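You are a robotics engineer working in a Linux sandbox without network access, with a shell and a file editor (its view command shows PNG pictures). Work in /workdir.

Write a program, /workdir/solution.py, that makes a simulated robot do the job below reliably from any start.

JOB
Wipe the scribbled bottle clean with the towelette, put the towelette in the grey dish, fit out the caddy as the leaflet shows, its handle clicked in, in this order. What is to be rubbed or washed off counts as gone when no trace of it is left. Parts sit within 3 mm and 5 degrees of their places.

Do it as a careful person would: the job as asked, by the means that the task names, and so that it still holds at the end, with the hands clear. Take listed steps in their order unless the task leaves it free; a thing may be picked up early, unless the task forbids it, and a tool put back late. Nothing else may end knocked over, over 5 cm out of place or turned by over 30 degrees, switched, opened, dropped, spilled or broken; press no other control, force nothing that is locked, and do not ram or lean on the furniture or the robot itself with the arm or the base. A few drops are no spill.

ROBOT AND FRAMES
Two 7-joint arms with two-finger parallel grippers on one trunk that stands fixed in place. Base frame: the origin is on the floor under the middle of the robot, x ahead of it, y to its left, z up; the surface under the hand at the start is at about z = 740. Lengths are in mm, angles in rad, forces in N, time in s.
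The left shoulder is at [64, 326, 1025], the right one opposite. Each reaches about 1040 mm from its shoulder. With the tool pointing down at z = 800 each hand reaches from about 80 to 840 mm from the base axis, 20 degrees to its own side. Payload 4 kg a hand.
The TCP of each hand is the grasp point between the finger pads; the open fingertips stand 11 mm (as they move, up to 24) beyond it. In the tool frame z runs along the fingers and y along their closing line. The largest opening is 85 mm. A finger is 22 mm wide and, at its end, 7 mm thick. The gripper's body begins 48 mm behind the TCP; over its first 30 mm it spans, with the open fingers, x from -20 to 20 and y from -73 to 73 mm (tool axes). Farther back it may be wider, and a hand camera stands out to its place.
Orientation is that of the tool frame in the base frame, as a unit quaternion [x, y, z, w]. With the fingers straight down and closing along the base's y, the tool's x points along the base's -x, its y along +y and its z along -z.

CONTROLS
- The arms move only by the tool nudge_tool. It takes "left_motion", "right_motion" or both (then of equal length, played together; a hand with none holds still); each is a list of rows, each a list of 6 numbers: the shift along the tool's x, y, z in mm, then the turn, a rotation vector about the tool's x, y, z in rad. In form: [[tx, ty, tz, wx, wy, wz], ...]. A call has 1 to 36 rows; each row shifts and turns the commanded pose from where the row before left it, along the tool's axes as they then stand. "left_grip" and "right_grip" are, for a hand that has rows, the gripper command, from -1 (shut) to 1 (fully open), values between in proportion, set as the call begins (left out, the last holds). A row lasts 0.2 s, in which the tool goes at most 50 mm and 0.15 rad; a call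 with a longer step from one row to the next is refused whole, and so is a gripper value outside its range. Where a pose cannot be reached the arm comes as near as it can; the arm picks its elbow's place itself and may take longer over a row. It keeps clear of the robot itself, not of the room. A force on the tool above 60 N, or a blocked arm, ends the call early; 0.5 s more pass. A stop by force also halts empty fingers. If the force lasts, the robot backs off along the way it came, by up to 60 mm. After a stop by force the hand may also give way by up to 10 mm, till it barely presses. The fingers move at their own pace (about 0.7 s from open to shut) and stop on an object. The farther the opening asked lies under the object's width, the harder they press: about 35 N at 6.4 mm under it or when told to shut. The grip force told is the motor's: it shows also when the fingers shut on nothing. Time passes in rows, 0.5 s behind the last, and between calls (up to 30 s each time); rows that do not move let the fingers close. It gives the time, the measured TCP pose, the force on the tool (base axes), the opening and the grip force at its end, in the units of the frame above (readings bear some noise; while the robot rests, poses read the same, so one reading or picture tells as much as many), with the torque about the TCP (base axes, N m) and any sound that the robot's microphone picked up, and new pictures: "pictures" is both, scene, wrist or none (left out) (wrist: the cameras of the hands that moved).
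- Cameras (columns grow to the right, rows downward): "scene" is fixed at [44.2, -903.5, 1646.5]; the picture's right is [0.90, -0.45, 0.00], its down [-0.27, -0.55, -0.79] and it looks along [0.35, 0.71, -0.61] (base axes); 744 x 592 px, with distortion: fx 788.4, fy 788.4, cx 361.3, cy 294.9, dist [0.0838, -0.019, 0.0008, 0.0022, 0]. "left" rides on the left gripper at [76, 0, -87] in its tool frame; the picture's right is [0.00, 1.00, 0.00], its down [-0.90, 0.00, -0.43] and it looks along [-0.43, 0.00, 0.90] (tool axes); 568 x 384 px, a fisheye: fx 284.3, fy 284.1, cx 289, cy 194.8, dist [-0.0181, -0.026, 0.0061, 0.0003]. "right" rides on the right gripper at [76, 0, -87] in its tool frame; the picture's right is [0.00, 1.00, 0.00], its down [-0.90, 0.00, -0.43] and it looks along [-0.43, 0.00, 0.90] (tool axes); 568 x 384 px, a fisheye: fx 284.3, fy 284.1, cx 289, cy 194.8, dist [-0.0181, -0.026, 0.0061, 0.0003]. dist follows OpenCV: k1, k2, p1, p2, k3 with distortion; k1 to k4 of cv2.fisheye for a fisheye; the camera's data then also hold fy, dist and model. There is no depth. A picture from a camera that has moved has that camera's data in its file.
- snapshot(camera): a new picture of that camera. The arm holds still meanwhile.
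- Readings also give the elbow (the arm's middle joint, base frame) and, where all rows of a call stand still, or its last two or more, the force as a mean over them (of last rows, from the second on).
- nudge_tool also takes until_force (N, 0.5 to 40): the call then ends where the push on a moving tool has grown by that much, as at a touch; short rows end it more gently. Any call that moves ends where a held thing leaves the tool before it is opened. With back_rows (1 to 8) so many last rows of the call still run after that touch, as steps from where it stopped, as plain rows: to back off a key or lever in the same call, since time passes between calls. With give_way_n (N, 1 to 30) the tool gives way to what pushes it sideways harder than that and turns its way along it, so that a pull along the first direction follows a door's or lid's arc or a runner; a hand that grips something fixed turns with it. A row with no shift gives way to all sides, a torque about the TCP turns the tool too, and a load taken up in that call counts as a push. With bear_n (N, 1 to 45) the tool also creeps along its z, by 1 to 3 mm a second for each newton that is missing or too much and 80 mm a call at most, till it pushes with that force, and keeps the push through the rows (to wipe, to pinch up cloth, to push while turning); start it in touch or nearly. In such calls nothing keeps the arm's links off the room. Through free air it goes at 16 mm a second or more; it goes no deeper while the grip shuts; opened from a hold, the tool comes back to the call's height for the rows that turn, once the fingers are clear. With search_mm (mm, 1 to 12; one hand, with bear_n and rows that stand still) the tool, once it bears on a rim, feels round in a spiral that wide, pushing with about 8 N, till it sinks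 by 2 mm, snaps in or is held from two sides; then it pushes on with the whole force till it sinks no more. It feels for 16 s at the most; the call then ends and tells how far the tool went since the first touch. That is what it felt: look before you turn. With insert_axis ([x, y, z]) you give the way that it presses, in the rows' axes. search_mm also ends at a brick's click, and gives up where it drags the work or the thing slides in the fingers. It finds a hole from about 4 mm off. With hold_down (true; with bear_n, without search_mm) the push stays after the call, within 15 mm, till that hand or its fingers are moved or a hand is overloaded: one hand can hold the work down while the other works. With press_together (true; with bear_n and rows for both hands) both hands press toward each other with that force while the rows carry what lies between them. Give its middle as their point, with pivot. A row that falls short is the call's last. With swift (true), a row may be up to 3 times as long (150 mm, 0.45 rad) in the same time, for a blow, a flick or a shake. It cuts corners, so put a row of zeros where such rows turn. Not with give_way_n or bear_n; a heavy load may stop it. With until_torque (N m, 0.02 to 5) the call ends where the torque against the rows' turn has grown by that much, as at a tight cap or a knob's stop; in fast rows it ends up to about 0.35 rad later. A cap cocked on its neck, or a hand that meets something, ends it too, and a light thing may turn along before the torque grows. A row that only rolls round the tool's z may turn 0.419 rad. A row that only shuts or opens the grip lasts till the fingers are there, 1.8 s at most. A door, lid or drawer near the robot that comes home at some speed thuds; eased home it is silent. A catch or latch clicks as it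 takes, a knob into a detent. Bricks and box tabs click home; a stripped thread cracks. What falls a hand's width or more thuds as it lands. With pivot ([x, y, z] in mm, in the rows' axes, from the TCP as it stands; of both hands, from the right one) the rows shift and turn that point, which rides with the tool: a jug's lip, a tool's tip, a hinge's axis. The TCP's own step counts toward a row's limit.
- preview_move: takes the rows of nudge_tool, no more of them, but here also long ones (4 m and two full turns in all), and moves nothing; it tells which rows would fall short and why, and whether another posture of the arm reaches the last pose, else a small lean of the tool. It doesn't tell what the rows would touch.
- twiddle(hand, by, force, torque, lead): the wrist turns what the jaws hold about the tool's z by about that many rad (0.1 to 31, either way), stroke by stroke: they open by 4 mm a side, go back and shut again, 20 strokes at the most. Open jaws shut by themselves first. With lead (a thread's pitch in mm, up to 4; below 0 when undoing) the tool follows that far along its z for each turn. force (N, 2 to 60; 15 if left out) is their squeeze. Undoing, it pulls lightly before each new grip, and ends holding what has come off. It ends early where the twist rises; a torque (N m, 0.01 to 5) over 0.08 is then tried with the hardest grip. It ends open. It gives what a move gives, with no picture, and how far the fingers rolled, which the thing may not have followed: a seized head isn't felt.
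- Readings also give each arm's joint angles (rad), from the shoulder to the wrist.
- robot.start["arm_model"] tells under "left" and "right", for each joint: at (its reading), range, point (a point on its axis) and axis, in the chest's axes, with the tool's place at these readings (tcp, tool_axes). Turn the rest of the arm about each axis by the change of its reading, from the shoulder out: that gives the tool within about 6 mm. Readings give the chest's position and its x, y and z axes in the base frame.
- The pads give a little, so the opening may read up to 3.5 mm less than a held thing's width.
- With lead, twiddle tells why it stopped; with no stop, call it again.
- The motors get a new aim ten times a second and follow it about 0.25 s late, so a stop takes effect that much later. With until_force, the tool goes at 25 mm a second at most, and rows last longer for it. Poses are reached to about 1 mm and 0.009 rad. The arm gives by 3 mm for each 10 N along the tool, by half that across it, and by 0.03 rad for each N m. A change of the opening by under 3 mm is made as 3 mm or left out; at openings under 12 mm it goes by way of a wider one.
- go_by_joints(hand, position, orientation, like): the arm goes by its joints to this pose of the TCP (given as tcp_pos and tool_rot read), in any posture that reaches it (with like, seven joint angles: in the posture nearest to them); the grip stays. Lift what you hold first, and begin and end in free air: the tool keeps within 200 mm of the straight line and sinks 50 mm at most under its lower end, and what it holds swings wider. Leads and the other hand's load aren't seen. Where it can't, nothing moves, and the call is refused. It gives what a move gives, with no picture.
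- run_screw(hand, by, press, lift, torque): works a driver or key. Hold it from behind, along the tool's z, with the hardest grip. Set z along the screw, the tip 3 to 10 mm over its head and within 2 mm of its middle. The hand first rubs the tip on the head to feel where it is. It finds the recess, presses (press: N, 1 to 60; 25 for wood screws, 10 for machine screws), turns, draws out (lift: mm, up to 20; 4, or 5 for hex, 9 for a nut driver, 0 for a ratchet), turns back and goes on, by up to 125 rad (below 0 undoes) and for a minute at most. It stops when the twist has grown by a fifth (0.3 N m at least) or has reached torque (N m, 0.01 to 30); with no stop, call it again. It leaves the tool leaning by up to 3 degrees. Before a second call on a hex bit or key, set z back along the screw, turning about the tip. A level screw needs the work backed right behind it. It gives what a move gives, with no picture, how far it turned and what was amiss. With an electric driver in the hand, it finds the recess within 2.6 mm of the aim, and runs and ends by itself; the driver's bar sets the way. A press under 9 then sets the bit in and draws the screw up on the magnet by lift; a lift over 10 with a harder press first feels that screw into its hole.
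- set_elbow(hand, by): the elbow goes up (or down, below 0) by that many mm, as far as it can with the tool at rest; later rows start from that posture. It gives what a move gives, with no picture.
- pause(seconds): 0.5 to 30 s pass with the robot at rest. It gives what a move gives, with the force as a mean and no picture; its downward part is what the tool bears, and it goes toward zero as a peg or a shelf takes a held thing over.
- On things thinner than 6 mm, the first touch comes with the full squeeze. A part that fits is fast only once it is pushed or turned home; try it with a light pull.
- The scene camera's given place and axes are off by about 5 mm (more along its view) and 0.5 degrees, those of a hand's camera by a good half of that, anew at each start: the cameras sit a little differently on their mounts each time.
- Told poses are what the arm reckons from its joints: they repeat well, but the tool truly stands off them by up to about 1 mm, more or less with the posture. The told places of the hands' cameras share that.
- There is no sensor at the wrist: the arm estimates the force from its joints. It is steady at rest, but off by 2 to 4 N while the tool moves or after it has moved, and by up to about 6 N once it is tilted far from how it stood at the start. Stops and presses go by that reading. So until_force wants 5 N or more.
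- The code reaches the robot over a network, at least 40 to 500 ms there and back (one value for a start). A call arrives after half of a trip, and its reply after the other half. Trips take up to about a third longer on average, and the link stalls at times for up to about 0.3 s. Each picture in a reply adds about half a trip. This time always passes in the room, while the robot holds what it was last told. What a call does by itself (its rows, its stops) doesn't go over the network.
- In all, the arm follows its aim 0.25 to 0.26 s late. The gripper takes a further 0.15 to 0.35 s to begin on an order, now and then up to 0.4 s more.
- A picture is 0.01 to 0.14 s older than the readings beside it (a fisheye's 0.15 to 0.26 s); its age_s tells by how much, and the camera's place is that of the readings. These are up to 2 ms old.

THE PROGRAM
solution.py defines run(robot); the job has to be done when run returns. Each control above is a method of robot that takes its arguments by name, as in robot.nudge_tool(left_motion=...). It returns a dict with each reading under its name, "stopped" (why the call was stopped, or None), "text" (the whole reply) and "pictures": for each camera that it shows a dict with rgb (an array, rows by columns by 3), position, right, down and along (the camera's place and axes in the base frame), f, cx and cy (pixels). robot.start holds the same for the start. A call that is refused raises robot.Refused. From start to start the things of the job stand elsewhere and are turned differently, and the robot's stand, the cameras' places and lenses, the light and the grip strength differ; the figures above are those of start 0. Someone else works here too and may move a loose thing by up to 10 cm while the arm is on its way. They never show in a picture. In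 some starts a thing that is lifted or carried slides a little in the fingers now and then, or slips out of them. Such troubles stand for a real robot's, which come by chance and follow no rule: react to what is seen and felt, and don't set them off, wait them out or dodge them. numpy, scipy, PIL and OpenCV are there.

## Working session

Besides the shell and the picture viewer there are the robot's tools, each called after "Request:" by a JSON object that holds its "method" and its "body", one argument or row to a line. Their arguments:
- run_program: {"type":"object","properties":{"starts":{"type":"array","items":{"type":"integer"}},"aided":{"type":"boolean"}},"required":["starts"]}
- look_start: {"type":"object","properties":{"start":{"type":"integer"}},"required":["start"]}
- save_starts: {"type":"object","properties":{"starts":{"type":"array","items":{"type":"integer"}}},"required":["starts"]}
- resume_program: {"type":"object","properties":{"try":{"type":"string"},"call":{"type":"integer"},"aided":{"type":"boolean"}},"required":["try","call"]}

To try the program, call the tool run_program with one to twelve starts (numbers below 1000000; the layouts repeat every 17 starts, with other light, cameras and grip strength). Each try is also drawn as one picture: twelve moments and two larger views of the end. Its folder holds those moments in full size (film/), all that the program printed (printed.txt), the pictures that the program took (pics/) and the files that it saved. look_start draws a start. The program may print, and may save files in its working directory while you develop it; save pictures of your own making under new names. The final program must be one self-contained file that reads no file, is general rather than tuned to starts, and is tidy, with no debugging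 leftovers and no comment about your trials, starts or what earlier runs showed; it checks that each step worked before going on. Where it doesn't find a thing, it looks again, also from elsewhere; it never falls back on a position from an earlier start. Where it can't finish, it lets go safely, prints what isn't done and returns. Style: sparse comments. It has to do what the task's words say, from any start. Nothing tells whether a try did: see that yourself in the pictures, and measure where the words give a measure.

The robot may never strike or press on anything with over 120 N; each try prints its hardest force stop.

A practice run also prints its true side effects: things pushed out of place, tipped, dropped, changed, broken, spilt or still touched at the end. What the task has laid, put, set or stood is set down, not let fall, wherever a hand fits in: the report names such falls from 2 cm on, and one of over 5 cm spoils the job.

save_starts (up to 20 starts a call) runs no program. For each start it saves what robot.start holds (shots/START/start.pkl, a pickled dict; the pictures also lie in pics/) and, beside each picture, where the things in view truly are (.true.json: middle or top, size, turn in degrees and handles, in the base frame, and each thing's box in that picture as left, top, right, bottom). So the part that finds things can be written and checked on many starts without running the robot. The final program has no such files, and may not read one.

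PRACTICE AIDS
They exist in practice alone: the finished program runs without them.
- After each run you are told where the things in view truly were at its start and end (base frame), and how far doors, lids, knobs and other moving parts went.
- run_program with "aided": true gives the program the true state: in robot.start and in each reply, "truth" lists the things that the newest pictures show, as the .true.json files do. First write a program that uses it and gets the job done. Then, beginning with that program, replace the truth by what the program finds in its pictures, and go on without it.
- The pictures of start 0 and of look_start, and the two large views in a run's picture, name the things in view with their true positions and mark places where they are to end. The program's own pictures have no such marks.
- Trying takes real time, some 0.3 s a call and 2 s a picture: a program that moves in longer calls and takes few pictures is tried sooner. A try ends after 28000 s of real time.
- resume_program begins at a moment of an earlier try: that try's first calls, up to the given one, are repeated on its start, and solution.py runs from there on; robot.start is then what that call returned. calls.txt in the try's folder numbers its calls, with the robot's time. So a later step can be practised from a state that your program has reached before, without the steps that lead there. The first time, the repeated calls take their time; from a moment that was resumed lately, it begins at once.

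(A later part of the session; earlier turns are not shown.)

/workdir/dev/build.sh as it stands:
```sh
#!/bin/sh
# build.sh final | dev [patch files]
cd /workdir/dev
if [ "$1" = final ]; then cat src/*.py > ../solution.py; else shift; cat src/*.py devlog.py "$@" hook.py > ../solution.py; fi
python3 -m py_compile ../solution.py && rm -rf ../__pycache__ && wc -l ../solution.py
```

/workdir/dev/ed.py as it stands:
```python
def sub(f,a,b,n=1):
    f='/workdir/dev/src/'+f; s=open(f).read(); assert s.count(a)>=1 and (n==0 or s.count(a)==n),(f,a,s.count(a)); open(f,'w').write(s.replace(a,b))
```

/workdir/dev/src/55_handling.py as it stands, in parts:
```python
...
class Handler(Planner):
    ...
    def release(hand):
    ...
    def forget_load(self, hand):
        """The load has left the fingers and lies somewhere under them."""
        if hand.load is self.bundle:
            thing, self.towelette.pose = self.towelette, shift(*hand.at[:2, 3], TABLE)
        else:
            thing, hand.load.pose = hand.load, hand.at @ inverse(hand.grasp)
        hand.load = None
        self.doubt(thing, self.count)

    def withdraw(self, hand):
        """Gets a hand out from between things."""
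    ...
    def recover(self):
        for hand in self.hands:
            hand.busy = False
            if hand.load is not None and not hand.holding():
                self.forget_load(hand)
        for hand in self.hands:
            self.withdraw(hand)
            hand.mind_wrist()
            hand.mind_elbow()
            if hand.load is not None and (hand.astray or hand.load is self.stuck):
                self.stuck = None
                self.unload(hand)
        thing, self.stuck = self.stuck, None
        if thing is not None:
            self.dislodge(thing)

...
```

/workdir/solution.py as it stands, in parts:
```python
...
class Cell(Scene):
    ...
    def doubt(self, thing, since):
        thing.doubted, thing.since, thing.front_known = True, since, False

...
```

```bash
cd /workdir; for s in 180 162 171 175; do echo == $s; sed -n '/TEST SLIDE/,$p' runs/027_start$s/out.txt | cut -c1-170 | head -48; done
```

```text
== 180
TEST SLIDE 37 26.9
Trying again: TEST SLIDE
[42] recover 
[43] set_down right
  [45] side_view right
 [45] check_grasp right -> [580 -240 811] y-45 t0 ERR [0.3 1 0.5] 1.0 t0 slid [3.6 0 37.7] [0 0 0]
  [47] side_view right
 [47] check_grasp right -> [580 -240 849] y-45 t0 ERR [0.5 0.7 0 ] 1.0 t0 slid [3.7 -0 38.3] [0 0 0]
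 [48] lower right -> -0.26
 [52] track conditioner bottle -> [580 -241 806] y-45 t0 ERR [-0.5 1.5 0 ] 0.8 t0
[52] plan conditioner bottle -> (goal right <wipe c0.5 w54> [479 111 751] None)
[52] take right conditioner bottle <wipe c0.5 w54>
 [54] track conditioner bottle -> [580 -241 806] y-46 t0 ERR [-0.4 1.4 -0 ] 0.4 t0
 [56] close_on right <wipe c0.5 w54> -> 51.9 36.0 [1.4 -0.5 -2.4]
[62] check_grasp right -> [484 66 819] y-174 t44 ERR [0 -0.6 -0.8] -0.1 t44 slid [0 0 0] [0 0 0]
[63] lower right -> -2.09
[64] rub 
 [65] marked -> (1588, 851)
 [77] marked -> (0, 862)
 [89] marked -> (0, 881)
[89] set_down right
 [91] check_grasp right -> [580 -241 850] y180 t0 ERR [-0.6 -0.5 0.9] -0.1 t1 slid [-1 0.1 -0.3] [0.2 3.7 -0.9]
 [92] lower right -> 0.66
 [96] track conditioner bottle -> [582 -241 806] y180 t0 ERR [-0.3 -0.8 0 ] -0.1 t0
[99] track dish -> [512 290 751] y90 t0 ERR [-0.7 0.5 0.1] 0.2 t0
[101] drop_towelette 
 [108] track dish -> [512 291 751] y90 t0 ERR [-0.6 0.8 0.1] 0.0 t0
[106] towelette_in_dish -> True
The job is done.
[108] let_go 
 [108] recover 
== 162
TEST SLIDE 34 26.8
Trying again: TEST SLIDE
[45] recover 
[46] set_down right
  [48] side_view right
 [48] check_grasp right -> [599 -300 816] y-180 t0 ERR [0.5 1.9 1.1] 1.2 t0 slid [8.6 0 32.9] [-0 0 0]
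  [50] side_view right
 [50] check_grasp right -> [599 -300 849] y-180 t0 ERR [0.5 0.8 1.4] 1.2 t0 slid [8.8 -0 33.4] [-0 0 -0]
 [51] lower right -> 1.01
 [55] track conditioner bottle -> [600 -301 806] y-180 t0 ERR [0.8 0.4 -0 ] 1.2 t0
[55] plan conditioner bottle -> (goal right <wipe c0.5 w54> [459 171 751] None)
[55] take right conditioner bottle <wipe c0.5 w54>
 [57] track conditioner bottle -> [600 -301 806] y180 t0 ERR [0.7 0.3 -0 ] 0.6 t0
 [61] close_on right <wipe c0.5 w54> -> 52.0 30.6 [-0.5 -2.3 0.9]
[67] check_grasp right -> [463 126 818] y-174 t44 ERR [-0 0.6 0.1] 0.2 t44 slid [0 0 0] [0 0 0]
[68] lower right -> -1.21
[69] rub 
 [70] marked -> (1497, 833)
 [80] marked -> (0, 796)
 [90] marked -> (0, 766)
[90] set_down right
 [92] check_grasp right -> [480 18 849] y180 t0 ERR [-0.7 -0.6 0.1] -0.1 t1 slid [-2.9 0 1.8] [0.2 4.8 0.4]
 [93] lower right -> -0.43
 [97] track conditioner bottle -> [481 19 806] y179 t0 ERR [-0.5 0.8 -0 ] -1.0 t0
[99] track dish -> [464 340 751] y-90 t0 ERR [0.8 -0.3 -0.2] -0.1 t0
[100] drop_towelette 
 [107] track dish -> [464 339 751] y-90 t0 ERR [0.6 -0.9 -0.2] 0.1 t0
[104] towelette_in_dish -> True
The job is done.
[107] let_go 
 [107] recover 
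== 171
TEST SLIDE 37 26.9
Trying again: TEST SLIDE
[56] recover 
[57] set_down right
  [59] side_view right
 [59] check_grasp right -> [701 -380 813] y180 t0 ERR [0.5 -0.4 0.6] 0.7 t1 slid [9.7 -0 35.9] [-0 -0 -0]
  [61] side_view right
 [61] check_grasp right -> [700 -380 850] y180 t0 ERR [0.3 -0.4 0.8] 0.7 t1 slid [9.8 0 35.9] [-0 -0 -0]
 [62] lower right -> 0.68
 [66] track conditioner bottle -> [700 -382 806] y180 t0 ERR [0.4 -1.7 -0 ] 0.9 t0
[66] plan conditioner bottle -> (goal right <wipe c0.5 w54> [479 71 751] None)
[66] take right conditioner bottle <wipe c0.5 w54>
 [68] track conditioner bottle -> [700 -381 806] y180 t0 ERR [0.4 -1.5 -0 ] 0.7 t0
 [70] close_on right <wipe c0.5 w54> -> 52.3 30.4 [0.2 1 4.1]
[76] check_grasp right -> [482 24 818] y-174 t44 ERR [1 -1.5 -0.6] 0.4 t44 slid [0 0 0] [0 0 0]
[77] lower right -> -1.88
[78] rub 
 [79] marked -> (1555, 858)
 [89] marked -> (72, 822)
 [97] marked -> (0, 776)
 [107] marked -> (0, 841)
[107] set_down right
 [109] check_grasp right -> [480 -122 849] y-180 t0 ERR [2.1 -1 1 ] 0.1 t1 slid [-1 0.6 0.3] [-0.1 4.5 0.9]
 [110] lower right -> 0.84
 [114] track conditioner bottle -> [479 -121 806] y180 t0 ERR [0.8 -0.7 -0 ] -0.1 t0
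[116] track dish -> [464 241 751] y-90 t0 ERR [0.6 0.7 -0 ] -0.1 t0
[117] drop_towelette 
 [123] track dish -> [464 239 751] y-90 t0 ERR [1 -0.5 0 ] -0.0 t0
[121] towelette_in_dish -> True
The job is done.
[123] let_go 
 [123] recover 
== 175
TEST SLIDE 30 26.7
Trying again: TEST SLIDE
[43] recover 
[43] set_down right
  [45] side_view right
 [45] check_grasp right -> [400 20 816] y180 t0 ERR [0.5 1.2 1.9] 1.0 t0 slid [14.2 0 31.4] [-0 -0 -0]
  [47] side_view right
 [47] check_grasp right -> [400 20 850] y-180 t0 ERR [-0.2 1.2 2.2] 1.1 t0 slid [14.3 0 31.4] [-0 0 -0]
 [48] lower right -> 1.38
 [52] track conditioner bottle -> [400 18 806] y180 t0 ERR [0.2 -0.2 -0 ] 0.5 t0
[52] plan conditioner bottle -> (goal right <wipe c1.0 w54> [400 251 751] None)
[52] take right conditioner bottle <wipe c1.0 w54>
 [54] track conditioner bottle -> [400 18 806] y180 t0 ERR [0.1 -0.3 0.1] 0.8 t0
 [58] close_on right <wipe c1.0 w54> -> 52.5 28.0 [-0.5 -1.2 2 ]
[62] check_grasp right -> [399 206 818] y178 t44 ERR [0.3 -1 0.1] 0.6 t44 slid [0 0 0] [0 0 0]
[63] lower right -> -1.38
[64] rub 
 [65] marked -> (1470, 869)
 [75] marked -> (0, 847)
 [85] marked -> (0, 800)
[85] set_down right
 [87] check_grasp right -> [399 21 850] y-135 t0 ERR [1.3 -1.3 -0.3] -0.1 t1 slid [-3.6 -0.2 3.5] [0.5 6.8 0.8]
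 [88] lower right -> -0.24
 [92] track conditioner bottle -> [399 22 806] y-134 t0 ERR [1 0.2 -0 ] 0.5 t0
[94] track dish -> [413 390 751] y-90 t0 ERR [0.5 0.1 0 ] -0.0 t0
[95] drop_towelette 
 [101] track dish -> [413 390 751] y-90 t0 ERR [0.2 -0 0 ] -0.0 t0
[99] towelette_in_dish -> True
The job is done.
[101] let_go 
 [101] recover 
```

```bash
cd /workdir/dev && python3 - <<'E'
from ed import sub
sub('55_handling.py', """        hand.load = None
        self.doubt(thing, self.count)

    def withdraw""", """        hand.load, hand.astray = None, False
        self.doubt(thing, self.count)

    def withdraw""")
sub('55_handling.py', """        self.forget_load(hand)
        hand.astray = False
        self.release(hand)""", """        self.forget_load(hand)
        self.release(hand)""")
E
./build.sh final; cp ../solution.py final_v2.py; awk 'length>120' ../solution.py | wc -l; python3 -m pyflakes ../solution.py 2>&1 | head; diff final_v1.py final_v2.py; cat t/endcheck.py | head -60; cat t/faces2.py; python3 t/faces2.py 026
```

```text
3065 ../solution.py
0
python3.13: No module named pyflakes
249a250
>         self.firm = 0.0
325a327,331
>     @property
>     def slid(self):
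>         """Whether the fingers now hold a thinner part of the load than they took."""
>         return self.opening < self.firm
> 
2215c2221
<         hand.wary, thing.leeway = thing is self.tube, 0.0
---
>         hand.wary, hand.firm, thing.leeway = thing is self.tube, hand.opening - 7, 0.0
2274c2280
<             self.check_grasp(hand, hand.wary)
---
>             self.check_grasp(hand, hand.wary or hand.slid)
2346c2352
<         hand.load = None
---
>         hand.load, hand.astray = None, False
2436d2441
<         hand.astray = False
2460c2465
<         self.polished = self.clean = False
---
>         self.polished = self.clean = self.regrasp = False
2537,2538c2542,2543
<             slewed = self.right.load is thing and self.slew() > 0.14
<             if slewed or not thing.front_known and (self.holder(thing) or tilt_of(thing.pose) > 0.1):
---
>             self.regrasp = self.right.load is thing and (self.regrasp or not self.well_held(0.14))
>             if self.regrasp or not thing.front_known and (self.holder(thing) or tilt_of(thing.pose) > 0.1):
2557,2559c2562,2564
<     def slew(self):
<         """How far the bottle has turned in the fingers."""
<         return gap(self.right.grasp, self.right.hold.pose)[1]
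---
>     def well_held(self, slew):
>         """Whether the bottle has neither slid off its shoulders nor turned by more than so much in the fingers."""
>         return not self.right.slid and gap(self.right.grasp, self.right.hold.pose)[1] < slew
2564,2565c2569,2571
<         if self.lower(self.right, pose, 5) > 12:
<             raise Trouble('something is in the way of the bottle')
---
>         if self.right.slid or self.lower(self.right, pose, 5) > 12:
>             self.regrasp = self.right.wary = True
>             raise Trouble('the bottle does not come to rest as it should')
2594c2600
<             if not np.isfinite(cost) or self.slew() > 0.22:
---
>             if not np.isfinite(cost) or not self.well_held(0.22):
2987c2993,2996
<         """Repeats a step until it tells that it is done, and puts right what goes wrong on the way."""
---
>         """Repeats a step until it tells that it is done, and puts right what goes wrong on the way.
> 
>         After many troubles in a row, what is held is put down and taken afresh.
>         """
3002a3012,3013
>                 for hand in self.hands:
>                     hand.astray |= troubles == 6 and hand.load in self.order
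3017c3028
<     def let_go(self):
---
>     def let_go(self, upright_first):
3022a3034,3035
>             elif hand.load in self.bottles and upright_first:
>                 self.stand_up(hand.load)
3026,3028c3039
<             if not hand.parked:
<                 hand.park()
<         return True
---
>             hand.park()
3046c3057
<         for _ in range(3):
---
>         for attempt in range(4):
3048c3059
<                 return self.let_go()
---
>                 return self.let_go(attempt == 0)
import math, numpy as np
# caddy; conditioner, oil, foam, tube, deo, talc; long, short, short; handle   (x, y, yaw) from the end truth
R={
162:[(638,29,93),(669,107,-87),(674,30,-87),(677,-45,-87),(598,103,-86),(602,27,-89),(606,-49,73),(638,29,-87),(636,67,3),(639,-9,3),(638,29,-87)],
163:[(669,-10,-87),(699,67,92),(705,-9,-88),(709,-84,93),(631,64,93),(634,-11,-88),(638,-89,-147),(669,-9,-87),(667,28,3),(671,-47,-177),(669,-10,-87)],
164:[(646,-97,-97),(689,-25,-97),(682,-101,-97),(671,-178,-96),(620,-17,84),(610,-95,-96),(602,-169,-50),(646,-97,-97),(650,-59,-7),(641,-135,-7),(646,-97,-97)],
165:[(619,91,85),(660,165,-95),(655,87,-94),(649,12,-95),(590,171,85),(584,93,84),(578,18,-112),(619,91,-95),(622,129,-5),(616,53,-5),(619,91,-95)],
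166:[(626,185,-95),(668,259,-94),(662,183,-95),(655,107,85),(597,264,85),(591,188,-95),(585,111,15),(626,185,-95),(629,223,-5),(623,147,-5),(626,185,-95)],
167:[(579,-30,-93),(618,44,-94),(613,-33,-95),(609,-107,-91),(548,47,87),(544,-28,87),(540,-104,6),(579,-30,-93),(580,8,-3),(577,-68,-3),(579,-30,-93)],
168:[(571,87,-83),(596,167,-83),(608,92,-84),(616,16,-82),(526,159,-80),(536,82,-82),(546,7,179),(571,87,-83),(567,125,7),(576,49,7),(571,87,-83)],
169:[(602,6,64),(667,59,-115),(632,-10,-115),(600,-79,65),(603,90,-116),(571,21,63),(537,-47,-14),(602,6,-116),(618,40,-26),(585,-28,-26),(602,6,-116)],
170:[(553,117,-89),(585,195,-89),(587,118,-88),(591,42,-89),(515,193,-88),(517,116,91),(519,41,-38),(553,117,-88),(552,155,1),(554,79,1),(553,117,-89)],
171:[(635,-88,92),(668,-10,-87),(671,-86,-88),(673,-163,91),(597,-14,-88),(598,-88,92),(602,-163,-137),(635,-88,-88),(633,-50,2),(635,-126,-178),(635,-88,-88)],
172:[(662,90,-84),(689,169,-85),(698,93,-83),(705,18,96),(618,161,-83),(628,86,95),(635,11,-82),(662,90,-84),(659,128,6),(666,53,6),(662,90,-84)],
173:[(580,88,90),(615,163,90),(616,87,-89),(616,11,90),(545,163,90),(545,87,-88),(546,12,38),(580,88,-90),(580,126,0),(580,50,0),(580,88,-90)]}
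P=[(x,y,0) for y in (35.2,-35.2) for x in (-76.3,0,76.3)]+[(0,0,0),(-38,0,90),(38,0,90),(0,0,0)]
N='co oi fo tu de ta lo s1 s2 ha'.split()
for k,(c,*T) in R.items():
    a=c[2] if c[2]<0 else c[2]-180; r=math.radians(a); M=np.array([[math.cos(r),math.sin(r)],[-math.sin(r),math.cos(r)]]); s=''
    for n,t,p in zip(N,T,P):
        per=360 if n=='oi' else 180
        s+=f' {n} {np.linalg.norm(M@(np.array(t[:2])-c[:2])-p[:2]):.1f}/'+('-' if n=='ta' else f'{(t[2]-a-p[2]+per/2)%per-per/2:.0f}')
    print(k,s)
import sys,glob,os,cv2,numpy as np
tiles=[];ends=[]
for d in sorted(glob.glob(f'/workdir/runs/{sys.argv[1]}*')):
    found=[]
    for f in sorted(glob.glob(d+'/pics/*_right.png')):
        im=cv2.imread(f); b,g,r=np.moveaxis(cv2.GaussianBlur(im,(0,0),1.5).astype(float)+3,-1,0)
        m=(r>1.3*g)&(b>1.25*g)
        if m.sum()>7000: found.append((f,im,m))
    # wiping pictures: a run of pictures with the bottle in the same part of the picture
    best=[]
    for i in range(len(found)):
        grp=[found[i]]
        for x in found[i+1:]:
            iou=(x[2]&grp[-1][2]).sum()/(x[2]|grp[-1][2]).sum()
            if iou>0.8 and int(os.path.basename(x[0])[:3])-int(os.path.basename(grp[-1][0])[:3])<16: grp.append(x)
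            else: break
        if len(grp)>len(best): best=grp
    print(d[-3:],[os.path.basename(x[0])[:3] for x in best],[os.path.basename(x[0])[:3] for x in found])
    for f,im,m in (best[0],best[-1]):
        y,x=np.nonzero(m); gain=70/np.median(im[m][:,1]*1.5+1)
        c=cv2.getRectSubPix(cv2.resize(np.clip(im*gain,0,255).astype(np.uint8),None,fx=1.6,fy=1.6,interpolation=cv2.INTER_CUBIC),(200,340),(x.mean()*1.6,y.mean()*1.6-10))
        cv2.putText(c,d[-3:]+' '+os.path.basename(f)[:3],(3,15),0,.5,(0,255,255)); tiles.append(c)
    e=cv2.imread(sorted(glob.glob(d+'/film/*.png'))[-1]); ends.append(e); cv2.putText(e,d[-3:],(5,30),0,1,(0,255,255),2)
cv2.imwrite('/tmp/face.png',np.vstack([np.hstack(tiles[i:i+8]) for i in range(0,len(tiles),8)]))
ends=[cv2.resize(e[:480,:640],None,fx=.7,fy=.7,interpolation=cv2.INTER_AREA) for e in ends]
cv2.imwrite('/tmp/ends.png',np.vstack([np.hstack(ends[i:i+4]) for i in range(0,len(ends),4)]))
174 ['055', '058', '071', '084', '086'] ['055', '058', '071', '084', '086']
175 ['053', '056'] ['053', '056', '069', '082', '085', '176']
176 ['057', '060', '074', '086', '093'] ['031', '057', '060', '074', '086', '093']
177 ['072', '085', '094'] ['056', '059', '072', '085', '094', '105', '107', '110', '122', '126']
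178 ['053', '056', '071', '083', '098', '101'] ['053', '056', '071', '083', '098', '101']
179 ['057', '060', '073', '085', '089'] ['028', '057', '060', '073', '085', '089']
180 ['029'] ['029']
181 ['055', '058', '071', '083', '087'] ['055', '058', '071', '083', '087']
182 ['074', '089', '092'] ['056', '059', '074', '089', '092']
183 ['053', '057', '072', '087', '090'] ['053', '057', '072', '087', '090', '182']
184 ['056', '060', '075', '090', '094'] ['031', '056', '060', '075', '090', '094']
185 ['056', '059', '074', '089', '092'] ['029', '056', '059', '074', '089', '092']
```

Request:
{"method": "run_program", "body": {
  "starts": [186,187,188,189,190,191,192,193,194,195,196,197]
}}

```text
start 186: the program ran to its end; ended at 803 s after 361 calls; force stops 0; side effects: none; picture: runs/028_start186/film.png
truly, at the start (base frame, mm): towelette middle [403.0, 19.0, 745.0], its own corners [[344.0, 92.0, 740.0], [337.0, -37.0, 741.0], [461.0, -49.0, 742.0], [469.0, 87.0, 740.0]], 92% lying open; scribbled bottle middle [405.0, -305.0, 806.0], turned 35.0 degrees; grey dish top [413.0, 290.0, 743.0], turned -90.0 degrees; toiletry caddy middle [601.0, 6.0, 775.0], turned 64.0 degrees; long divider middle [602.0, 339.0, 783.0], turned -92.0 degrees; short divider middle [522.0, 341.0, 783.0], turned -92.0 degrees; short divider middle [562.0, 340.0, 783.0], turned -92.0 degrees; bath foam bottle middle [493.0, -196.0, 803.0], turned -70.0 degrees; hair oil bottle middle [688.0, -250.0, 804.0], turned -34.0 degrees; talc shaker middle [528.0, -377.0, 797.0], turned -122.0 degrees; hand cream tube middle [385.0, -390.0, 800.0], turned -65.0 degrees; deodorant stick middle [775.0, -408.0, 796.0], turned -70.0 degrees; carrying handle middle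 [642.0, 338.0, 815.0], turned -92.0 degrees; grey dish middle [413.0, 290.0, 751.0], turned -90.0 degrees; divider stand middle [582.0, 340.0, 752.0], turned -92.0 degrees
truly, at the end (base frame, mm): towelette middle [419.0, 296.0, 754.0], its own corners [[382.0, 282.0, 782.0], [474.0, 242.0, 744.0], [446.0, 364.0, 748.0], [391.0, 326.0, 785.0]], 46% lying open; scribbled bottle middle [669.0, 58.0, 810.0], turned -116.0 degrees; grey dish top [413.0, 290.0, 743.0], turned -90.0 degrees; toiletry caddy middle [603.0, 5.0, 775.0], turned 64.0 degrees; long divider middle [603.0, 5.0, 782.0], turned -116.0 degrees; short divider middle [620.0, 40.0, 782.0], turned -26.0 degrees; short divider middle [587.0, -28.0, 782.0], turned -26.0 degrees; bath foam bottle middle [600.0, -78.0, 807.0], turned 64.0 degrees; hair oil bottle middle [636.0, -9.0, 808.0], turned -116.0 degrees; talc shaker middle [539.0, -48.0, 801.0], turned -7.0 degrees; hand cream tube middle [605.0, 91.0, 804.0], turned -116.0 degrees; deodorant stick middle [572.0, 21.0, 800.0], turned 64.0 degrees; carrying handle middle [603.0, 5.0, 862.0], turned -116.0 degrees; grey dish middle [413.0, 290.0, 751.0], turned -90.0 degrees; divider stand middle [582.0, 340.0, 752.0], turned -92.0 degrees; corner cap middle [460.0, 682.0, 764.0], turned 90.0 degrees
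The job is done.

start 187: the program ran to its end; ended at 877 s after 367 calls; force stops 0; side effects: none; picture: runs/028_start187/film.png
truly, at the start (base frame, mm): towelette middle [353.0, 119.0, 745.0], its own corners [[294.0, 192.0, 740.0], [287.0, 63.0, 741.0], [411.0, 51.0, 742.0], [419.0, 187.0, 740.0]], 92% lying open; scribbled bottle middle [676.0, 154.0, 806.0], turned -114.0 degrees; grey dish top [363.0, 390.0, 743.0], turned -90.0 degrees; toiletry caddy middle [552.0, 113.0, 775.0], turned -87.0 degrees; long divider middle [600.0, 413.0, 783.0], turned -82.0 degrees; short divider middle [521.0, 402.0, 783.0], turned -82.0 degrees; short divider middle [561.0, 407.0, 783.0], turned -82.0 degrees; bath foam bottle middle [361.0, -162.0, 803.0], turned 156.0 degrees; hair oil bottle middle [583.0, -138.0, 804.0], turned 59.0 degrees; talc shaker middle [360.0, 5.0, 797.0], turned 10.0 degrees; hand cream tube middle [515.0, -319.0, 800.0], turned 124.0 degrees; deodorant stick middle [333.0, -277.0, 796.0], turned 79.0 degrees; carrying handle middle [640.0, 419.0, 815.0], turned -82.0 degrees; grey dish middle [363.0, 390.0, 751.0], turned -90.0 degrees; divider stand middle [581.0, 410.0, 752.0], turned -82.0 degrees
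truly, at the end (base frame, mm): towelette middle [362.0, 380.0, 753.0], its own corners [[417.0, 434.0, 748.0], [321.0, 432.0, 759.0], [351.0, 315.0, 749.0], [415.0, 333.0, 756.0]], 52% lying open; scribbled bottle middle [609.0, 115.0, 810.0], turned -86.0 degrees; grey dish top [363.0, 390.0, 743.0], turned -90.0 degrees; toiletry caddy middle [578.0, 38.0, 775.0], turned -87.0 degrees; long divider middle [578.0, 38.0, 782.0], turned -87.0 degrees; short divider middle [576.0, 76.0, 782.0], turned 3.0 degrees; short divider middle [579.0, 0.0, 782.0], turned 3.0 degrees; bath foam bottle middle [616.0, -37.0, 807.0], turned -88.0 degrees; hair oil bottle middle [613.0, 39.0, 808.0], turned -88.0 degrees; talc shaker middle [546.0, -41.0, 801.0], turned -55.0 degrees; hand cream tube middle [538.0, 111.0, 804.0], turned -88.0 degrees; deodorant stick middle [543.0, 36.0, 800.0], turned 93.0 degrees; carrying handle middle [578.0, 38.0, 862.0], turned -87.0 degrees; grey dish middle [363.0, 390.0, 751.0], turned -90.0 degrees; orange miniature middle [537.0, -620.0, 779.0], turned -90.0 degrees; divider stand middle [581.0, 410.0, 752.0], turned -82.0 degrees
Trying again: the caddy is not where it was
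The job is done.

start 188: the program ran to its end; ended at 726 s after 359 calls; force stops 0; side effects: none; picture: runs/028_start188/film.png
truly, at the start (base frame, mm): towelette middle [453.0, -31.0, 745.0], its own corners [[394.0, 42.0, 740.0], [387.0, -87.0, 741.0], [511.0, -99.0, 742.0], [519.0, 37.0, 740.0]], 92% lying open; scribbled bottle middle [683.0, -266.0, 806.0], turned -81.0 degrees; grey dish top [463.0, 240.0, 743.0], turned -90.0 degrees; toiletry caddy middle [632.0, -86.0, 775.0], turned 92.0 degrees; long divider middle [729.0, 291.0, 783.0], turned -87.0 degrees; short divider middle [649.0, 288.0, 783.0], turned -87.0 degrees; short divider middle [689.0, 289.0, 783.0], turned -87.0 degrees; bath foam bottle middle [481.0, -308.0, 803.0], turned 176.0 degrees; hair oil bottle middle [529.0, -436.0, 804.0], turned -5.0 degrees; talc shaker middle [568.0, -288.0, 797.0], turned -157.0 degrees; hand cream tube middle [755.0, -272.0, 800.0], turned -102.0 degrees; deodorant stick middle [598.0, -412.0, 796.0], turned -81.0 degrees; carrying handle middle [769.0, 293.0, 815.0], turned -87.0 degrees; rack post middle [568.0, 632.0, 795.0], turned 90.0 degrees; corner cap middle [510.0, 632.0, 764.0], turned 90.0 degrees; rack post middle [568.0, 684.0, 795.0], turned 90.0 degrees
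truly, at the end (base frame, mm): towelette middle [444.0, 239.0, 753.0], its own corners [[446.0, 182.0, 769.0], [517.0, 274.0, 747.0], [394.0, 292.0, 746.0], [412.0, 223.0, 744.0]], 49% lying open; scribbled bottle middle [667.0, -9.0, 810.0], turned 90.0 degrees; grey dish top [463.0, 240.0, 743.0], turned -90.0 degrees; toiletry caddy middle [633.0, -87.0, 775.0], turned 92.0 degrees; long divider middle [633.0, -87.0, 782.0], turned -88.0 degrees; short divider middle [632.0, -48.0, 782.0], turned 2.0 degrees; short divider middle [634.0, -124.0, 782.0], turned -178.0 degrees; bath foam bottle middle [671.0, -162.0, 807.0], turned 92.0 degrees; hair oil bottle middle [669.0, -86.0, 808.0], turned -83.0 degrees; talc shaker middle [600.0, -164.0, 801.0], turned -100.0 degrees; hand cream tube middle [596.0, -11.0, 804.0], turned 91.0 degrees; deodorant stick middle [598.0, -87.0, 800.0], turned -89.0 degrees; carrying handle middle [633.0, -87.0, 862.0], turned -88.0 degrees; grey dish middle [463.0, 240.0, 751.0], turned -90.0 degrees
Trying again: the right hand was stopped: stopped in row 36 (right hand): the held thing left the tool; the commanded pose is now the measured one
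The job is done.

start 189: the program ran to its end; ended at 694 s after 332 calls; force stops 0; side effects: none; picture: runs/028_start189/film.png
truly, at the start (base frame, mm): towelette middle [503.0, 119.0, 745.0], its own corners [[444.0, 192.0, 740.0], [437.0, 63.0, 741.0], [561.0, 51.0, 742.0], [569.0, 187.0, 740.0]], 92% lying open; scribbled bottle middle [451.0, -115.0, 806.0], turned -25.0 degrees; grey dish top [513.0, 390.0, 743.0], turned -90.0 degrees; toiletry caddy middle [661.0, 93.0, 775.0], turned -84.0 degrees; long divider middle [734.0, 441.0, 783.0], turned -81.0 degrees; short divider middle [656.0, 427.0, 783.0], turned -81.0 degrees; short divider middle [695.0, 434.0, 783.0], turned -81.0 degrees; bath foam bottle middle [608.0, -145.0, 803.0], turned -140.0 degrees; hair oil bottle middle [476.0, -14.0, 804.0], turned -84.0 degrees; talc shaker middle [751.0, -164.0, 797.0], turned -62.0 degrees; hand cream tube middle [716.0, -89.0, 800.0], turned 22.0 degrees; deodorant stick middle [605.0, -340.0, 796.0], turned -56.0 degrees; carrying handle middle [774.0, 447.0, 815.0], turned -81.0 degrees; grey dish middle [513.0, 390.0, 751.0], turned -90.0 degrees; divider stand middle [715.0, 437.0, 752.0], turned -81.0 degrees
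truly, at the end (base frame, mm): towelette middle [517.0, 394.0, 751.0], its own corners [[452.0, 342.0, 758.0], [548.0, 374.0, 747.0], [540.0, 448.0, 744.0], [455.0, 432.0, 744.0]], 63% lying open; scribbled bottle middle [687.0, 176.0, 810.0], turned -84.0 degrees; grey dish top [513.0, 390.0, 743.0], turned -90.0 degrees; toiletry caddy middle [661.0, 95.0, 775.0], turned -83.0 degrees; long divider middle [661.0, 95.0, 782.0], turned -83.0 degrees; short divider middle [657.0, 132.0, 782.0], turned 6.0 degrees; short divider middle [666.0, 57.0, 782.0], turned 6.0 degrees; bath foam bottle middle [704.0, 22.0, 807.0], turned -84.0 degrees; hair oil bottle middle [695.0, 98.0, 808.0], turned -82.0 degrees; talc shaker middle [635.0, 15.0, 801.0], turned -72.0 degrees; hand cream tube middle [617.0, 166.0, 804.0], turned -85.0 degrees; deodorant stick middle [627.0, 90.0, 800.0], turned 96.0 degrees; carrying handle middle [661.0, 95.0, 862.0], turned -83.0 degrees; grey dish middle [513.0, 390.0, 751.0], turned -90.0 degrees; soap saucer middle [546.0, -630.0, 751.0], turned -86.0 degrees; guest soap middle [478.0, -715.0, 753.0], turned -98.0 degrees
The job is done.

start 190: the program ran to its end; ended at 693 s after 330 calls; force stops 0; side effects: none; picture: runs/028_start190/film.png
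truly, at the start (base frame, mm): towelette middle [403.0, 119.0, 745.0], its own corners [[344.0, 192.0, 740.0], [337.0, 63.0, 741.0], [461.0, 51.0, 742.0], [469.0, 187.0, 740.0]], 92% lying open; scribbled bottle middle [406.0, -214.0, 806.0], turned 111.0 degrees; grey dish top [413.0, 390.0, 743.0], turned -90.0 degrees; toiletry caddy middle [579.0, 87.0, 775.0], turned 91.0 degrees; long divider middle [678.0, 415.0, 783.0], turned -101.0 degrees; short divider middle [599.0, 430.0, 783.0], turned -101.0 degrees; short divider middle [638.0, 422.0, 783.0], turned -101.0 degrees; bath foam bottle middle [714.0, -71.0, 803.0], turned 42.0 degrees; hair oil bottle middle [406.0, -61.0, 804.0], turned -62.0 degrees; talc shaker middle [676.0, -181.0, 797.0], turned 7.0 degrees; hand cream tube middle [592.0, -156.0, 800.0], turned -85.0 degrees; deodorant stick middle [532.0, -89.0, 796.0], turned 13.0 degrees; carrying handle middle [717.0, 407.0, 815.0], turned -101.0 degrees; corner cap middle [460.0, 782.0, 764.0], turned 90.0 degrees; grey dish middle [413.0, 390.0, 751.0], turned -90.0 degrees; rack post middle [518.0, 782.0, 795.0], turned 90.0 degrees
truly, at the end (base frame, mm): towelette middle [439.0, 390.0, 752.0], its own corners [[409.0, 315.0, 760.0], [452.0, 369.0, 744.0], [466.0, 440.0, 744.0], [371.0, 427.0, 751.0]], 58% lying open; scribbled bottle middle [615.0, 161.0, 810.0], turned -90.0 degrees; grey dish top [413.0, 390.0, 743.0], turned -90.0 degrees; toiletry caddy middle [580.0, 86.0, 775.0], turned 90.0 degrees; long divider middle [580.0, 86.0, 782.0], turned -90.0 degrees; short divider middle [580.0, 125.0, 782.0], turned 0.0 degrees; short divider middle [581.0, 48.0, 782.0], turned 0.0 degrees; bath foam bottle middle [615.0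, 10.0, 807.0], turned 90.0 degrees; hair oil bottle middle [616.0, 87.0, 808.0], turned -89.0 degrees; talc shaker middle [545.0, 11.0, 801.0], turned 6.0 degrees; hand cream tube middle [544.0, 162.0, 804.0], turned 89.0 degrees; deodorant stick middle [544.0, 86.0, 800.0], turned -90.0 degrees; carrying handle middle [580.0, 86.0, 862.0], turned -90.0 degrees; grey dish middle [413.0, 390.0, 751.0], turned -90.0 degrees; soap saucer middle [446.0, -630.0, 751.0], turned -86.0 degrees; orange miniature middle [587.0, -620.0, 779.0], turned -90.0 degrees
The job is done.

start 191: the program ran to its end; ended at 807 s after 351 calls; force stops 0; side effects: none; picture: runs/028_start191/film.png
truly, at the start (base frame, mm): towelette middle [503.0, 69.0, 745.0], its own corners [[444.0, 142.0, 740.0], [437.0, 13.0, 741.0], [561.0, 1.0, 742.0], [569.0, 137.0, 740.0]], 92% lying open; scribbled bottle middle [581.0, -408.0, 806.0], turned 141.0 degrees; grey dish top [513.0, 340.0, 743.0], turned -90.0 degrees; toiletry caddy middle [587.0, -141.0, 775.0], turned -173.0 degrees; long divider middle [770.0, 391.0, 783.0], turned -73.0 degrees; short divider middle [693.0, 368.0, 783.0], turned -73.0 degrees; short divider middle [732.0, 379.0, 783.0], turned -73.0 degrees; bath foam bottle middle [470.0, -327.0, 803.0], turned -7.0 degrees; hair oil bottle middle [691.0, 48.0, 804.0], turned -99.0 degrees; talc shaker middle [759.0, 142.0, 797.0], turned -92.0 degrees; hand cream tube middle [833.0, 73.0, 800.0], turned -38.0 degrees; deodorant stick middle [546.0, -281.0, 796.0], turned 14.0 degrees; carrying handle middle [808.0, 403.0, 815.0], turned -73.0 degrees; corner cap middle [560.0, 732.0, 764.0], turned 90.0 degrees; grey dish middle [513.0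, 340.0, 751.0], turned -90.0 degrees
truly, at the end (base frame, mm): towelette middle [539.0, 343.0, 752.0], its own corners [[527.0, 281.0, 762.0], [557.0, 323.0, 746.0], [550.0, 394.0, 744.0], [485.0, 371.0, 750.0]], 41% lying open; scribbled bottle middle [668.0, -169.0, 810.0], turned -174.0 degrees; grey dish top [513.0, 340.0, 743.0], turned -90.0 degrees; toiletry caddy middle [589.0, -142.0, 775.0], turned -174.0 degrees; long divider middle [589.0, -142.0, 782.0], turned -174.0 degrees; short divider middle [627.0, -138.0, 782.0], turned -84.0 degrees; short divider middle [551.0, -146.0, 782.0], turned -84.0 degrees; bath foam bottle middle [517.0, -186.0, 807.0], turned 6.0 degrees; hair oil bottle middle [593.0, -177.0, 808.0], turned -174.0 degrees; talc shaker middle [511.0, -115.0, 801.0], turned -174.0 degrees; hand cream tube middle [661.0, -99.0, 804.0], turned 6.0 degrees; deodorant stick middle [586.0, -106.0, 800.0], turned 8.0 degrees; carrying handle middle [589.0, -142.0, 862.0], turned -174.0 degrees; grey dish middle [513.0, 340.0, 751.0], turned -90.0 degrees; soap saucer middle [546.0, -680.0, 751.0], turned -86.0 degrees; guest soap middle [478.0, -765.0, 753.0], turned -98.0 degrees
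Trying again: the first short divider did not go in
The job is done.

start 192: the program ran to its end; ended at 706 s after 310 calls; force stops 0; side effects: none; picture: runs/028_start192/film.png
truly, at the start (base frame, mm): towelette middle [403.0, 119.0, 745.0], its own corners [[344.0, 192.0, 740.0], [337.0, 63.0, 741.0], [461.0, 51.0, 742.0], [469.0, 187.0, 740.0]], 92% lying open; scribbled bottle middle [391.0, -4.0, 806.0], turned -172.0 degrees; grey dish top [413.0, 390.0, 743.0], turned -90.0 degrees; toiletry caddy middle [553.0, 110.0, 775.0], turned -88.0 degrees; long divider middle [675.0, 417.0, 783.0], turned -106.0 degrees; short divider middle [598.0, 439.0, 783.0], turned -106.0 degrees; short divider middle [636.0, 428.0, 783.0], turned -106.0 degrees; bath foam bottle middle [491.0, -353.0, 803.0], turned -165.0 degrees; hair oil bottle middle [595.0, -88.0, 804.0], turned -102.0 degrees; talc shaker middle [697.0, -87.0, 797.0], turned 7.0 degrees; hand cream tube middle [607.0, -268.0, 800.0], turned -154.0 degrees; deodorant stick middle [418.0, -182.0, 796.0], turned -137.0 degrees; carrying handle middle [713.0, 406.0, 815.0], turned -106.0 degrees; grey dish middle [413.0, 390.0, 751.0], turned -90.0 degrees; divider stand middle [656.0, 422.0, 752.0], turned -106.0 degrees
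truly, at the end (base frame, mm): towelette middle [413.0, 364.0, 754.0], its own corners [[398.0, 401.0, 760.0], [377.0, 358.0, 749.0], [463.0, 312.0, 756.0], [451.0, 411.0, 761.0]], 42% lying open; scribbled bottle middle [586.0, 189.0, 810.0], turned -88.0 degrees; grey dish top [413.0, 390.0, 743.0], turned -90.0 degrees; toiletry caddy middle [554.0, 111.0, 775.0], turned -88.0 degrees; long divider middle [554.0, 111.0, 782.0], turned -88.0 degrees; short divider middle [553.0, 149.0, 782.0], turned 2.0 degrees; short divider middle [556.0, 73.0, 782.0], turned 2.0 degrees; bath foam bottle middle [593.0, 36.0, 807.0], turned -87.0 degrees; hair oil bottle middle [590.0, 112.0, 808.0], turned -86.0 degrees; talc shaker middle [522.0, 35.0, 801.0], turned 106.0 degrees; hand cream tube middle [516.0, 186.0, 804.0], turned 92.0 degrees; deodorant stick middle [518.0, 110.0, 800.0], turned -88.0 degrees; carrying handle middle [554.0, 111.0, 862.0], turned -88.0 degrees; grey dish middle [413.0, 390.0, 751.0], turned -90.0 degrees; soap saucer middle [446.0, -630.0, 751.0], turned -86.0 degrees; orange miniature middle [587.0, -620.0, 779.0], turned -90.0 degrees
The job is done.

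start 193: the program ran to its end; ended at 773 s after 363 calls; force stops 0; side effects: none; picture: runs/028_start193/film.png
truly, at the start (base frame, mm): towelette middle [353.0, 69.0, 745.0], its own corners [[294.0, 142.0, 740.0], [287.0, 13.0, 741.0], [411.0, 1.0, 742.0], [419.0, 137.0, 740.0]], 92% lying open; scribbled bottle middle [388.0, -182.0, 806.0], turned -6.0 degrees; grey dish top [363.0, 340.0, 743.0], turned -90.0 degrees; toiletry caddy middle [575.0, 53.0, 775.0], turned -98.0 degrees; long divider middle [592.0, 359.0, 783.0], turned -82.0 degrees; short divider middle [513.0, 348.0, 783.0], turned -82.0 degrees; short divider middle [552.0, 354.0, 783.0], turned -82.0 degrees; bath foam bottle middle [425.0, -381.0, 803.0], turned -44.0 degrees; hair oil bottle middle [614.0, -195.0, 804.0], turned -40.0 degrees; talc shaker middle [329.0, -74.0, 797.0], turned -144.0 degrees; hand cream tube middle [590.0, -321.0, 800.0], turned 75.0 degrees; deodorant stick middle [466.0, -209.0, 796.0], turned 58.0 degrees; carrying handle middle [631.0, 365.0, 815.0], turned -82.0 degrees; grey dish middle [363.0, 340.0, 751.0], turned -90.0 degrees; divider stand middle [572.0, 356.0, 752.0], turned -82.0 degrees
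truly, at the end (base frame, mm): towelette middle [365.0, 334.0, 752.0], its own corners [[340.0, 279.0, 755.0], [432.0, 289.0, 745.0], [383.0, 403.0, 745.0], [301.0, 379.0, 759.0]], 59% lying open; scribbled bottle middle [623.0, 124.0, 810.0], turned -98.0 degrees; toiletry caddy middle [577.0, 53.0, 775.0], turned -98.0 degrees; long divider middle [577.0, 53.0, 782.0], turned -98.0 degrees; short divider middle [582.0, 91.0, 782.0], turned -8.0 degrees; short divider middle [572.0, 16.0, 782.0], turned -8.0 degrees; bath foam bottle middle [600.0, -27.0, 807.0], turned -98.0 degrees; hair oil bottle middle [612.0, 47.0, 808.0], turned -98.0 degrees; talc shaker middle [532.0, -17.0, 801.0], turned -12.0 degrees; hand cream tube middle [554.0, 134.0, 804.0], turned 82.0 degrees; deodorant stick middle [542.0, 58.0, 800.0], turned -98.0 degrees; carrying handle middle [577.0, 53.0, 862.0], turned -98.0 degrees; grey dish middle [363.0, 340.0, 751.0], turned -90.0 degrees; divider stand middle [572.0, 356.0, 752.0], turned -82.0 degrees; orange miniature middle [537.0, -670.0, 779.0], turned -90.0 degrees; rack post middle [468.0, 732.0, 795.0], turned 90.0 degrees
The job is done.

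start 194: the program ran to its end; ended at 716 s after 344 calls; force stops 0; side effects: none; picture: runs/028_start194/film.png
truly, at the start (base frame, mm): towelette middle [353.0, 169.0, 745.0], its own corners [[294.0, 242.0, 740.0], [287.0, 113.0, 741.0], [411.0, 101.0, 742.0], [419.0, 237.0, 740.0]], 92% lying open; scribbled bottle middle [380.0, -57.0, 806.0], turned -171.0 degrees; grey dish top [363.0, 440.0, 743.0], turned -90.0 degrees; toiletry caddy middle [513.0, 102.0, 775.0], turned -96.0 degrees; long divider middle [622.0, 458.0, 783.0], turned -94.0 degrees; short divider middle [542.0, 464.0, 783.0], turned -94.0 degrees; short divider middle [582.0, 461.0, 783.0], turned -94.0 degrees; bath foam bottle middle [343.0, -139.0, 803.0], turned -28.0 degrees; hair oil bottle middle [531.0, -80.0, 804.0], turned -8.0 degrees; talc shaker middle [651.0, -64.0, 797.0], turned 149.0 degrees; hand cream tube middle [462.0, -80.0, 800.0], turned 7.0 degrees; deodorant stick middle [308.0, -227.0, 796.0], turned 91.0 degrees; carrying handle middle [662.0, 455.0, 815.0], turned -94.0 degrees; grey dish middle [363.0, 440.0, 751.0], turned -90.0 degrees; divider stand middle [602.0, 460.0, 752.0], turned -94.0 degrees
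truly, at the end (base frame, mm): towelette middle [366.0, 422.0, 752.0], its own corners [[333.0, 460.0, 744.0], [314.0, 408.0, 748.0], [408.0, 417.0, 744.0], [412.0, 462.0, 748.0]], 37% lying open; scribbled bottle middle [560.0, 175.0, 810.0], turned -97.0 degrees; grey dish top [363.0, 440.0, 743.0], turned -90.0 degrees; toiletry caddy middle [516.0, 103.0, 775.0], turned -97.0 degrees; long divider middle [516.0, 103.0, 782.0], turned -97.0 degrees; short divider middle [521.0, 141.0, 782.0], turned -7.0 degrees; short divider middle [511.0, 66.0, 782.0], turned -7.0 degrees; bath foam bottle middle [543.0, 23.0, 807.0], turned 82.0 degrees; hair oil bottle middle [552.0, 98.0, 808.0], turned -96.0 degrees; talc shaker middle [473.0, 31.0, 801.0], turned 150.0 degrees; hand cream tube middle [490.0, 183.0, 804.0], turned 82.0 degrees; deodorant stick middle [481.0, 106.0, 800.0], turned 82.0 degrees; carrying handle middle [516.0, 103.0, 862.0], turned -97.0 degrees; orange miniature middle [537.0, -570.0, 779.0], turned -90.0 degrees; grey dish middle [363.0, 440.0, 751.0], turned -90.0 degrees; soap saucer middle [396.0, -580.0, 751.0], turned -86.0 degrees
Trying again: the left hand was stopped: stopped in row 20 (left hand): the held thing left the tool; the commanded pose is now the measured one
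The job is done.

start 195: the program ran to its end; ended at 853 s after 389 calls; force stops 0; side effects: none; picture: runs/028_start195/film.png
truly, at the start (base frame, mm): towelette middle [503.0, 169.0, 745.0], its own corners [[444.0, 242.0, 740.0], [437.0, 113.0, 741.0], [561.0, 101.0, 742.0], [569.0, 237.0, 740.0]], 92% lying open; scribbled bottle middle [549.0, -171.0, 806.0], turned -163.0 degrees; grey dish top [513.0, 440.0, 743.0], turned -90.0 degrees; toiletry caddy middle [669.0, 156.0, 775.0], turned -84.0 degrees; long divider middle [766.0, 462.0, 783.0], turned -92.0 degrees; short divider middle [686.0, 465.0, 783.0], turned -92.0 degrees; short divider middle [726.0, 463.0, 783.0], turned -92.0 degrees; bath foam bottle middle [579.0, -97.0, 803.0], turned -13.0 degrees; hair oil bottle middle [518.0, -304.0, 804.0], turned 166.0 degrees; talc shaker middle [766.0, -32.0, 797.0], turned -46.0 degrees; hand cream tube middle [678.0, -73.0, 800.0], turned 153.0 degrees; deodorant stick middle [697.0, -253.0, 796.0], turned 71.0 degrees; carrying handle middle [806.0, 460.0, 815.0], turned -92.0 degrees; corner cap middle [560.0, 832.0, 764.0], turned 90.0 degrees; rack post middle [618.0, 832.0, 795.0], turned 90.0 degrees; corner cap middle [560.0, 936.0, 764.0], turned 90.0 degrees
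truly, at the end (base frame, mm): towelette middle [526.0, 445.0, 754.0], its own corners [[556.0, 418.0, 766.0], [570.0, 506.0, 753.0], [452.0, 467.0, 749.0], [518.0, 417.0, 769.0]], 42% lying open; scribbled bottle middle [704.0, 235.0, 810.0], turned -86.0 degrees; grey dish top [513.0, 440.0, 743.0], turned -90.0 degrees; toiletry caddy middle [674.0, 156.0, 775.0], turned -86.0 degrees; long divider middle [674.0, 156.0, 782.0], turned -86.0 degrees; short divider middle [671.0, 194.0, 782.0], turned 4.0 degrees; short divider middle [677.0, 118.0, 782.0], turned 4.0 degrees; bath foam bottle middle [714.0, 82.0, 807.0], turned -86.0 degrees; hair oil bottle middle [710.0, 159.0, 808.0], turned -87.0 degrees; talc shaker middle [644.0, 78.0, 801.0], turned 19.0 degrees; hand cream tube middle [633.0, 229.0, 804.0], turned 94.0 degrees; deodorant stick middle [640.0, 153.0, 800.0], turned 94.0 degrees; carrying handle middle [674.0, 156.0, 862.0], turned -86.0 degrees; grey dish middle [513.0, 440.0, 751.0], turned -90.0 degrees; soap saucer middle [546.0, -580.0, 751.0], turned -86.0 degrees; guest soap middle [478.0, -665.0, 753.0], turned -98.0 degrees
Trying again: the bath foam is not where it was
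The job is done.

start 196: the program ran to its end; ended at 704 s after 328 calls; force stops 0; side effects: none; picture: runs/028_start196/film.png
truly, at the start (base frame, mm): towelette middle [453.0, 69.0, 745.0], its own corners [[394.0, 142.0, 740.0], [387.0, 13.0, 741.0], [511.0, 1.0, 742.0], [519.0, 137.0, 740.0]], 92% lying open; scribbled bottle middle [675.0, -309.0, 806.0], turned 179.0 degrees; grey dish top [463.0, 340.0, 743.0], turned -90.0 degrees; toiletry caddy middle [636.0, 29.0, 775.0], turned 93.0 degrees; long divider middle [698.0, 377.0, 783.0], turned -68.0 degrees; short divider middle [624.0, 346.0, 783.0], turned -68.0 degrees; short divider middle [661.0, 361.0, 783.0], turned -68.0 degrees; bath foam bottle middle [425.0, -196.0, 803.0], turned 23.0 degrees; hair oil bottle middle [482.0, -271.0, 804.0], turned -177.0 degrees; talc shaker middle [615.0, -181.0, 797.0], turned 154.0 degrees; hand cream tube middle [752.0, -361.0, 800.0], turned -172.0 degrees; deodorant stick middle [504.0, -82.0, 796.0], turned 26.0 degrees; carrying handle middle [735.0, 392.0, 815.0], turned -68.0 degrees; corner cap middle [510.0, 732.0, 764.0], turned 90.0 degrees; rack post middle [568.0, 732.0, 795.0], turned 90.0 degrees; grey dish middle [463.0, 340.0, 751.0], turned -90.0 degrees
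truly, at the end (base frame, mm): towelette middle [450.0, 352.0, 752.0], its own corners [[502.0, 404.0, 758.0], [411.0, 377.0, 751.0], [458.0, 360.0, 744.0], [510.0, 324.0, 755.0]], 44% lying open; scribbled bottle middle [671.0, 105.0, 810.0], turned -88.0 degrees; grey dish top [463.0, 340.0, 743.0], turned -90.0 degrees; toiletry caddy middle [638.0, 27.0, 775.0], turned 92.0 degrees; long divider middle [638.0, 27.0, 782.0], turned -88.0 degrees; short divider middle [636.0, 65.0, 782.0], turned 2.0 degrees; short divider middle [639.0, -11.0, 782.0], turned 2.0 degrees; bath foam bottle middle [675.0, -49.0, 807.0], turned -87.0 degrees; hair oil bottle middle [673.0, 29.0, 808.0], turned -89.0 degrees; talc shaker middle [605.0, -50.0, 801.0], turned -162.0 degrees; hand cream tube middle [599.0, 101.0, 804.0], turned -88.0 degrees; deodorant stick middle [602.0, 25.0, 800.0], turned -89.0 degrees; carrying handle middle [638.0, 27.0, 862.0], turned -88.0 degrees; grey dish middle [463.0, 340.0, 751.0], turned -90.0 degrees; soap saucer middle [496.0, -680.0, 751.0], turned -86.0 degrees; rack post middle [568.0, 732.0, 795.0], turned 90.0 degrees
Trying again: no free way for the right hand
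The job is done.

start 197: the program ran to its end; ended at 690 s after 328 calls; force stops 0; side effects: none; picture: runs/028_start197/film.png
truly, at the start (base frame, mm): towelette middle [503.0, 19.0, 745.0], its own corners [[444.0, 92.0, 740.0], [437.0, -37.0, 741.0], [561.0, -49.0, 742.0], [569.0, 87.0, 740.0]], 92% lying open; scribbled bottle middle [511.0, -325.0, 806.0], turned -63.0 degrees; grey dish top [513.0, 290.0, 743.0], turned -90.0 degrees; toiletry caddy middle [666.0, -8.0, 775.0], turned -87.0 degrees; long divider middle [724.0, 336.0, 783.0], turned -95.0 degrees; short divider middle [645.0, 343.0, 783.0], turned -95.0 degrees; short divider middle [685.0, 339.0, 783.0], turned -95.0 degrees; bath foam bottle middle [811.0, -458.0, 803.0], turned 61.0 degrees; hair oil bottle middle [450.0, -198.0, 804.0], turned -71.0 degrees; talc shaker middle [817.0, -53.0, 797.0], turned -98.0 degrees; hand cream tube middle [782.0, -350.0, 800.0], turned 73.0 degrees; deodorant stick middle [823.0, -255.0, 796.0], turned -136.0 degrees; carrying handle middle [764.0, 332.0, 815.0], turned -95.0 degrees; grey dish middle [513.0, 290.0, 751.0], turned -90.0 degrees
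truly, at the end (base frame, mm): towelette middle [492.0, 296.0, 752.0], its own corners [[538.0, 357.0, 750.0], [458.0, 320.0, 746.0], [492.0, 259.0, 744.0], [525.0, 272.0, 744.0]], 37% lying open; scribbled bottle middle [700.0, 67.0, 810.0], turned 93.0 degrees; grey dish top [513.0, 290.0, 743.0], turned -90.0 degrees; toiletry caddy middle [669.0, -9.0, 775.0], turned -87.0 degrees; long divider middle [669.0, -9.0, 782.0], turned -87.0 degrees; short divider middle [668.0, 29.0, 782.0], turned 3.0 degrees; short divider middle [671.0, -47.0, 782.0], turned -177.0 degrees; bath foam bottle middle [709.0, -83.0, 807.0], turned 92.0 degrees; hair oil bottle middle [705.0, -7.0, 808.0], turned -87.0 degrees; talc shaker middle [638.0, -89.0, 801.0], turned -149.0 degrees; hand cream tube middle [629.0, 64.0, 804.0], turned 92.0 degrees; deodorant stick middle [634.0, -12.0, 800.0], turned -88.0 degrees; carrying handle middle [669.0, -9.0, 862.0], turned -87.0 degrees; grey dish middle [513.0, 290.0, 751.0], turned -90.0 degrees; rack post middle [676.0, 682.0, 795.0], turned 90.0 degrees; soap saucer middle [546.0, -730.0, 751.0], turned -86.0 degrees
The job is done.
```

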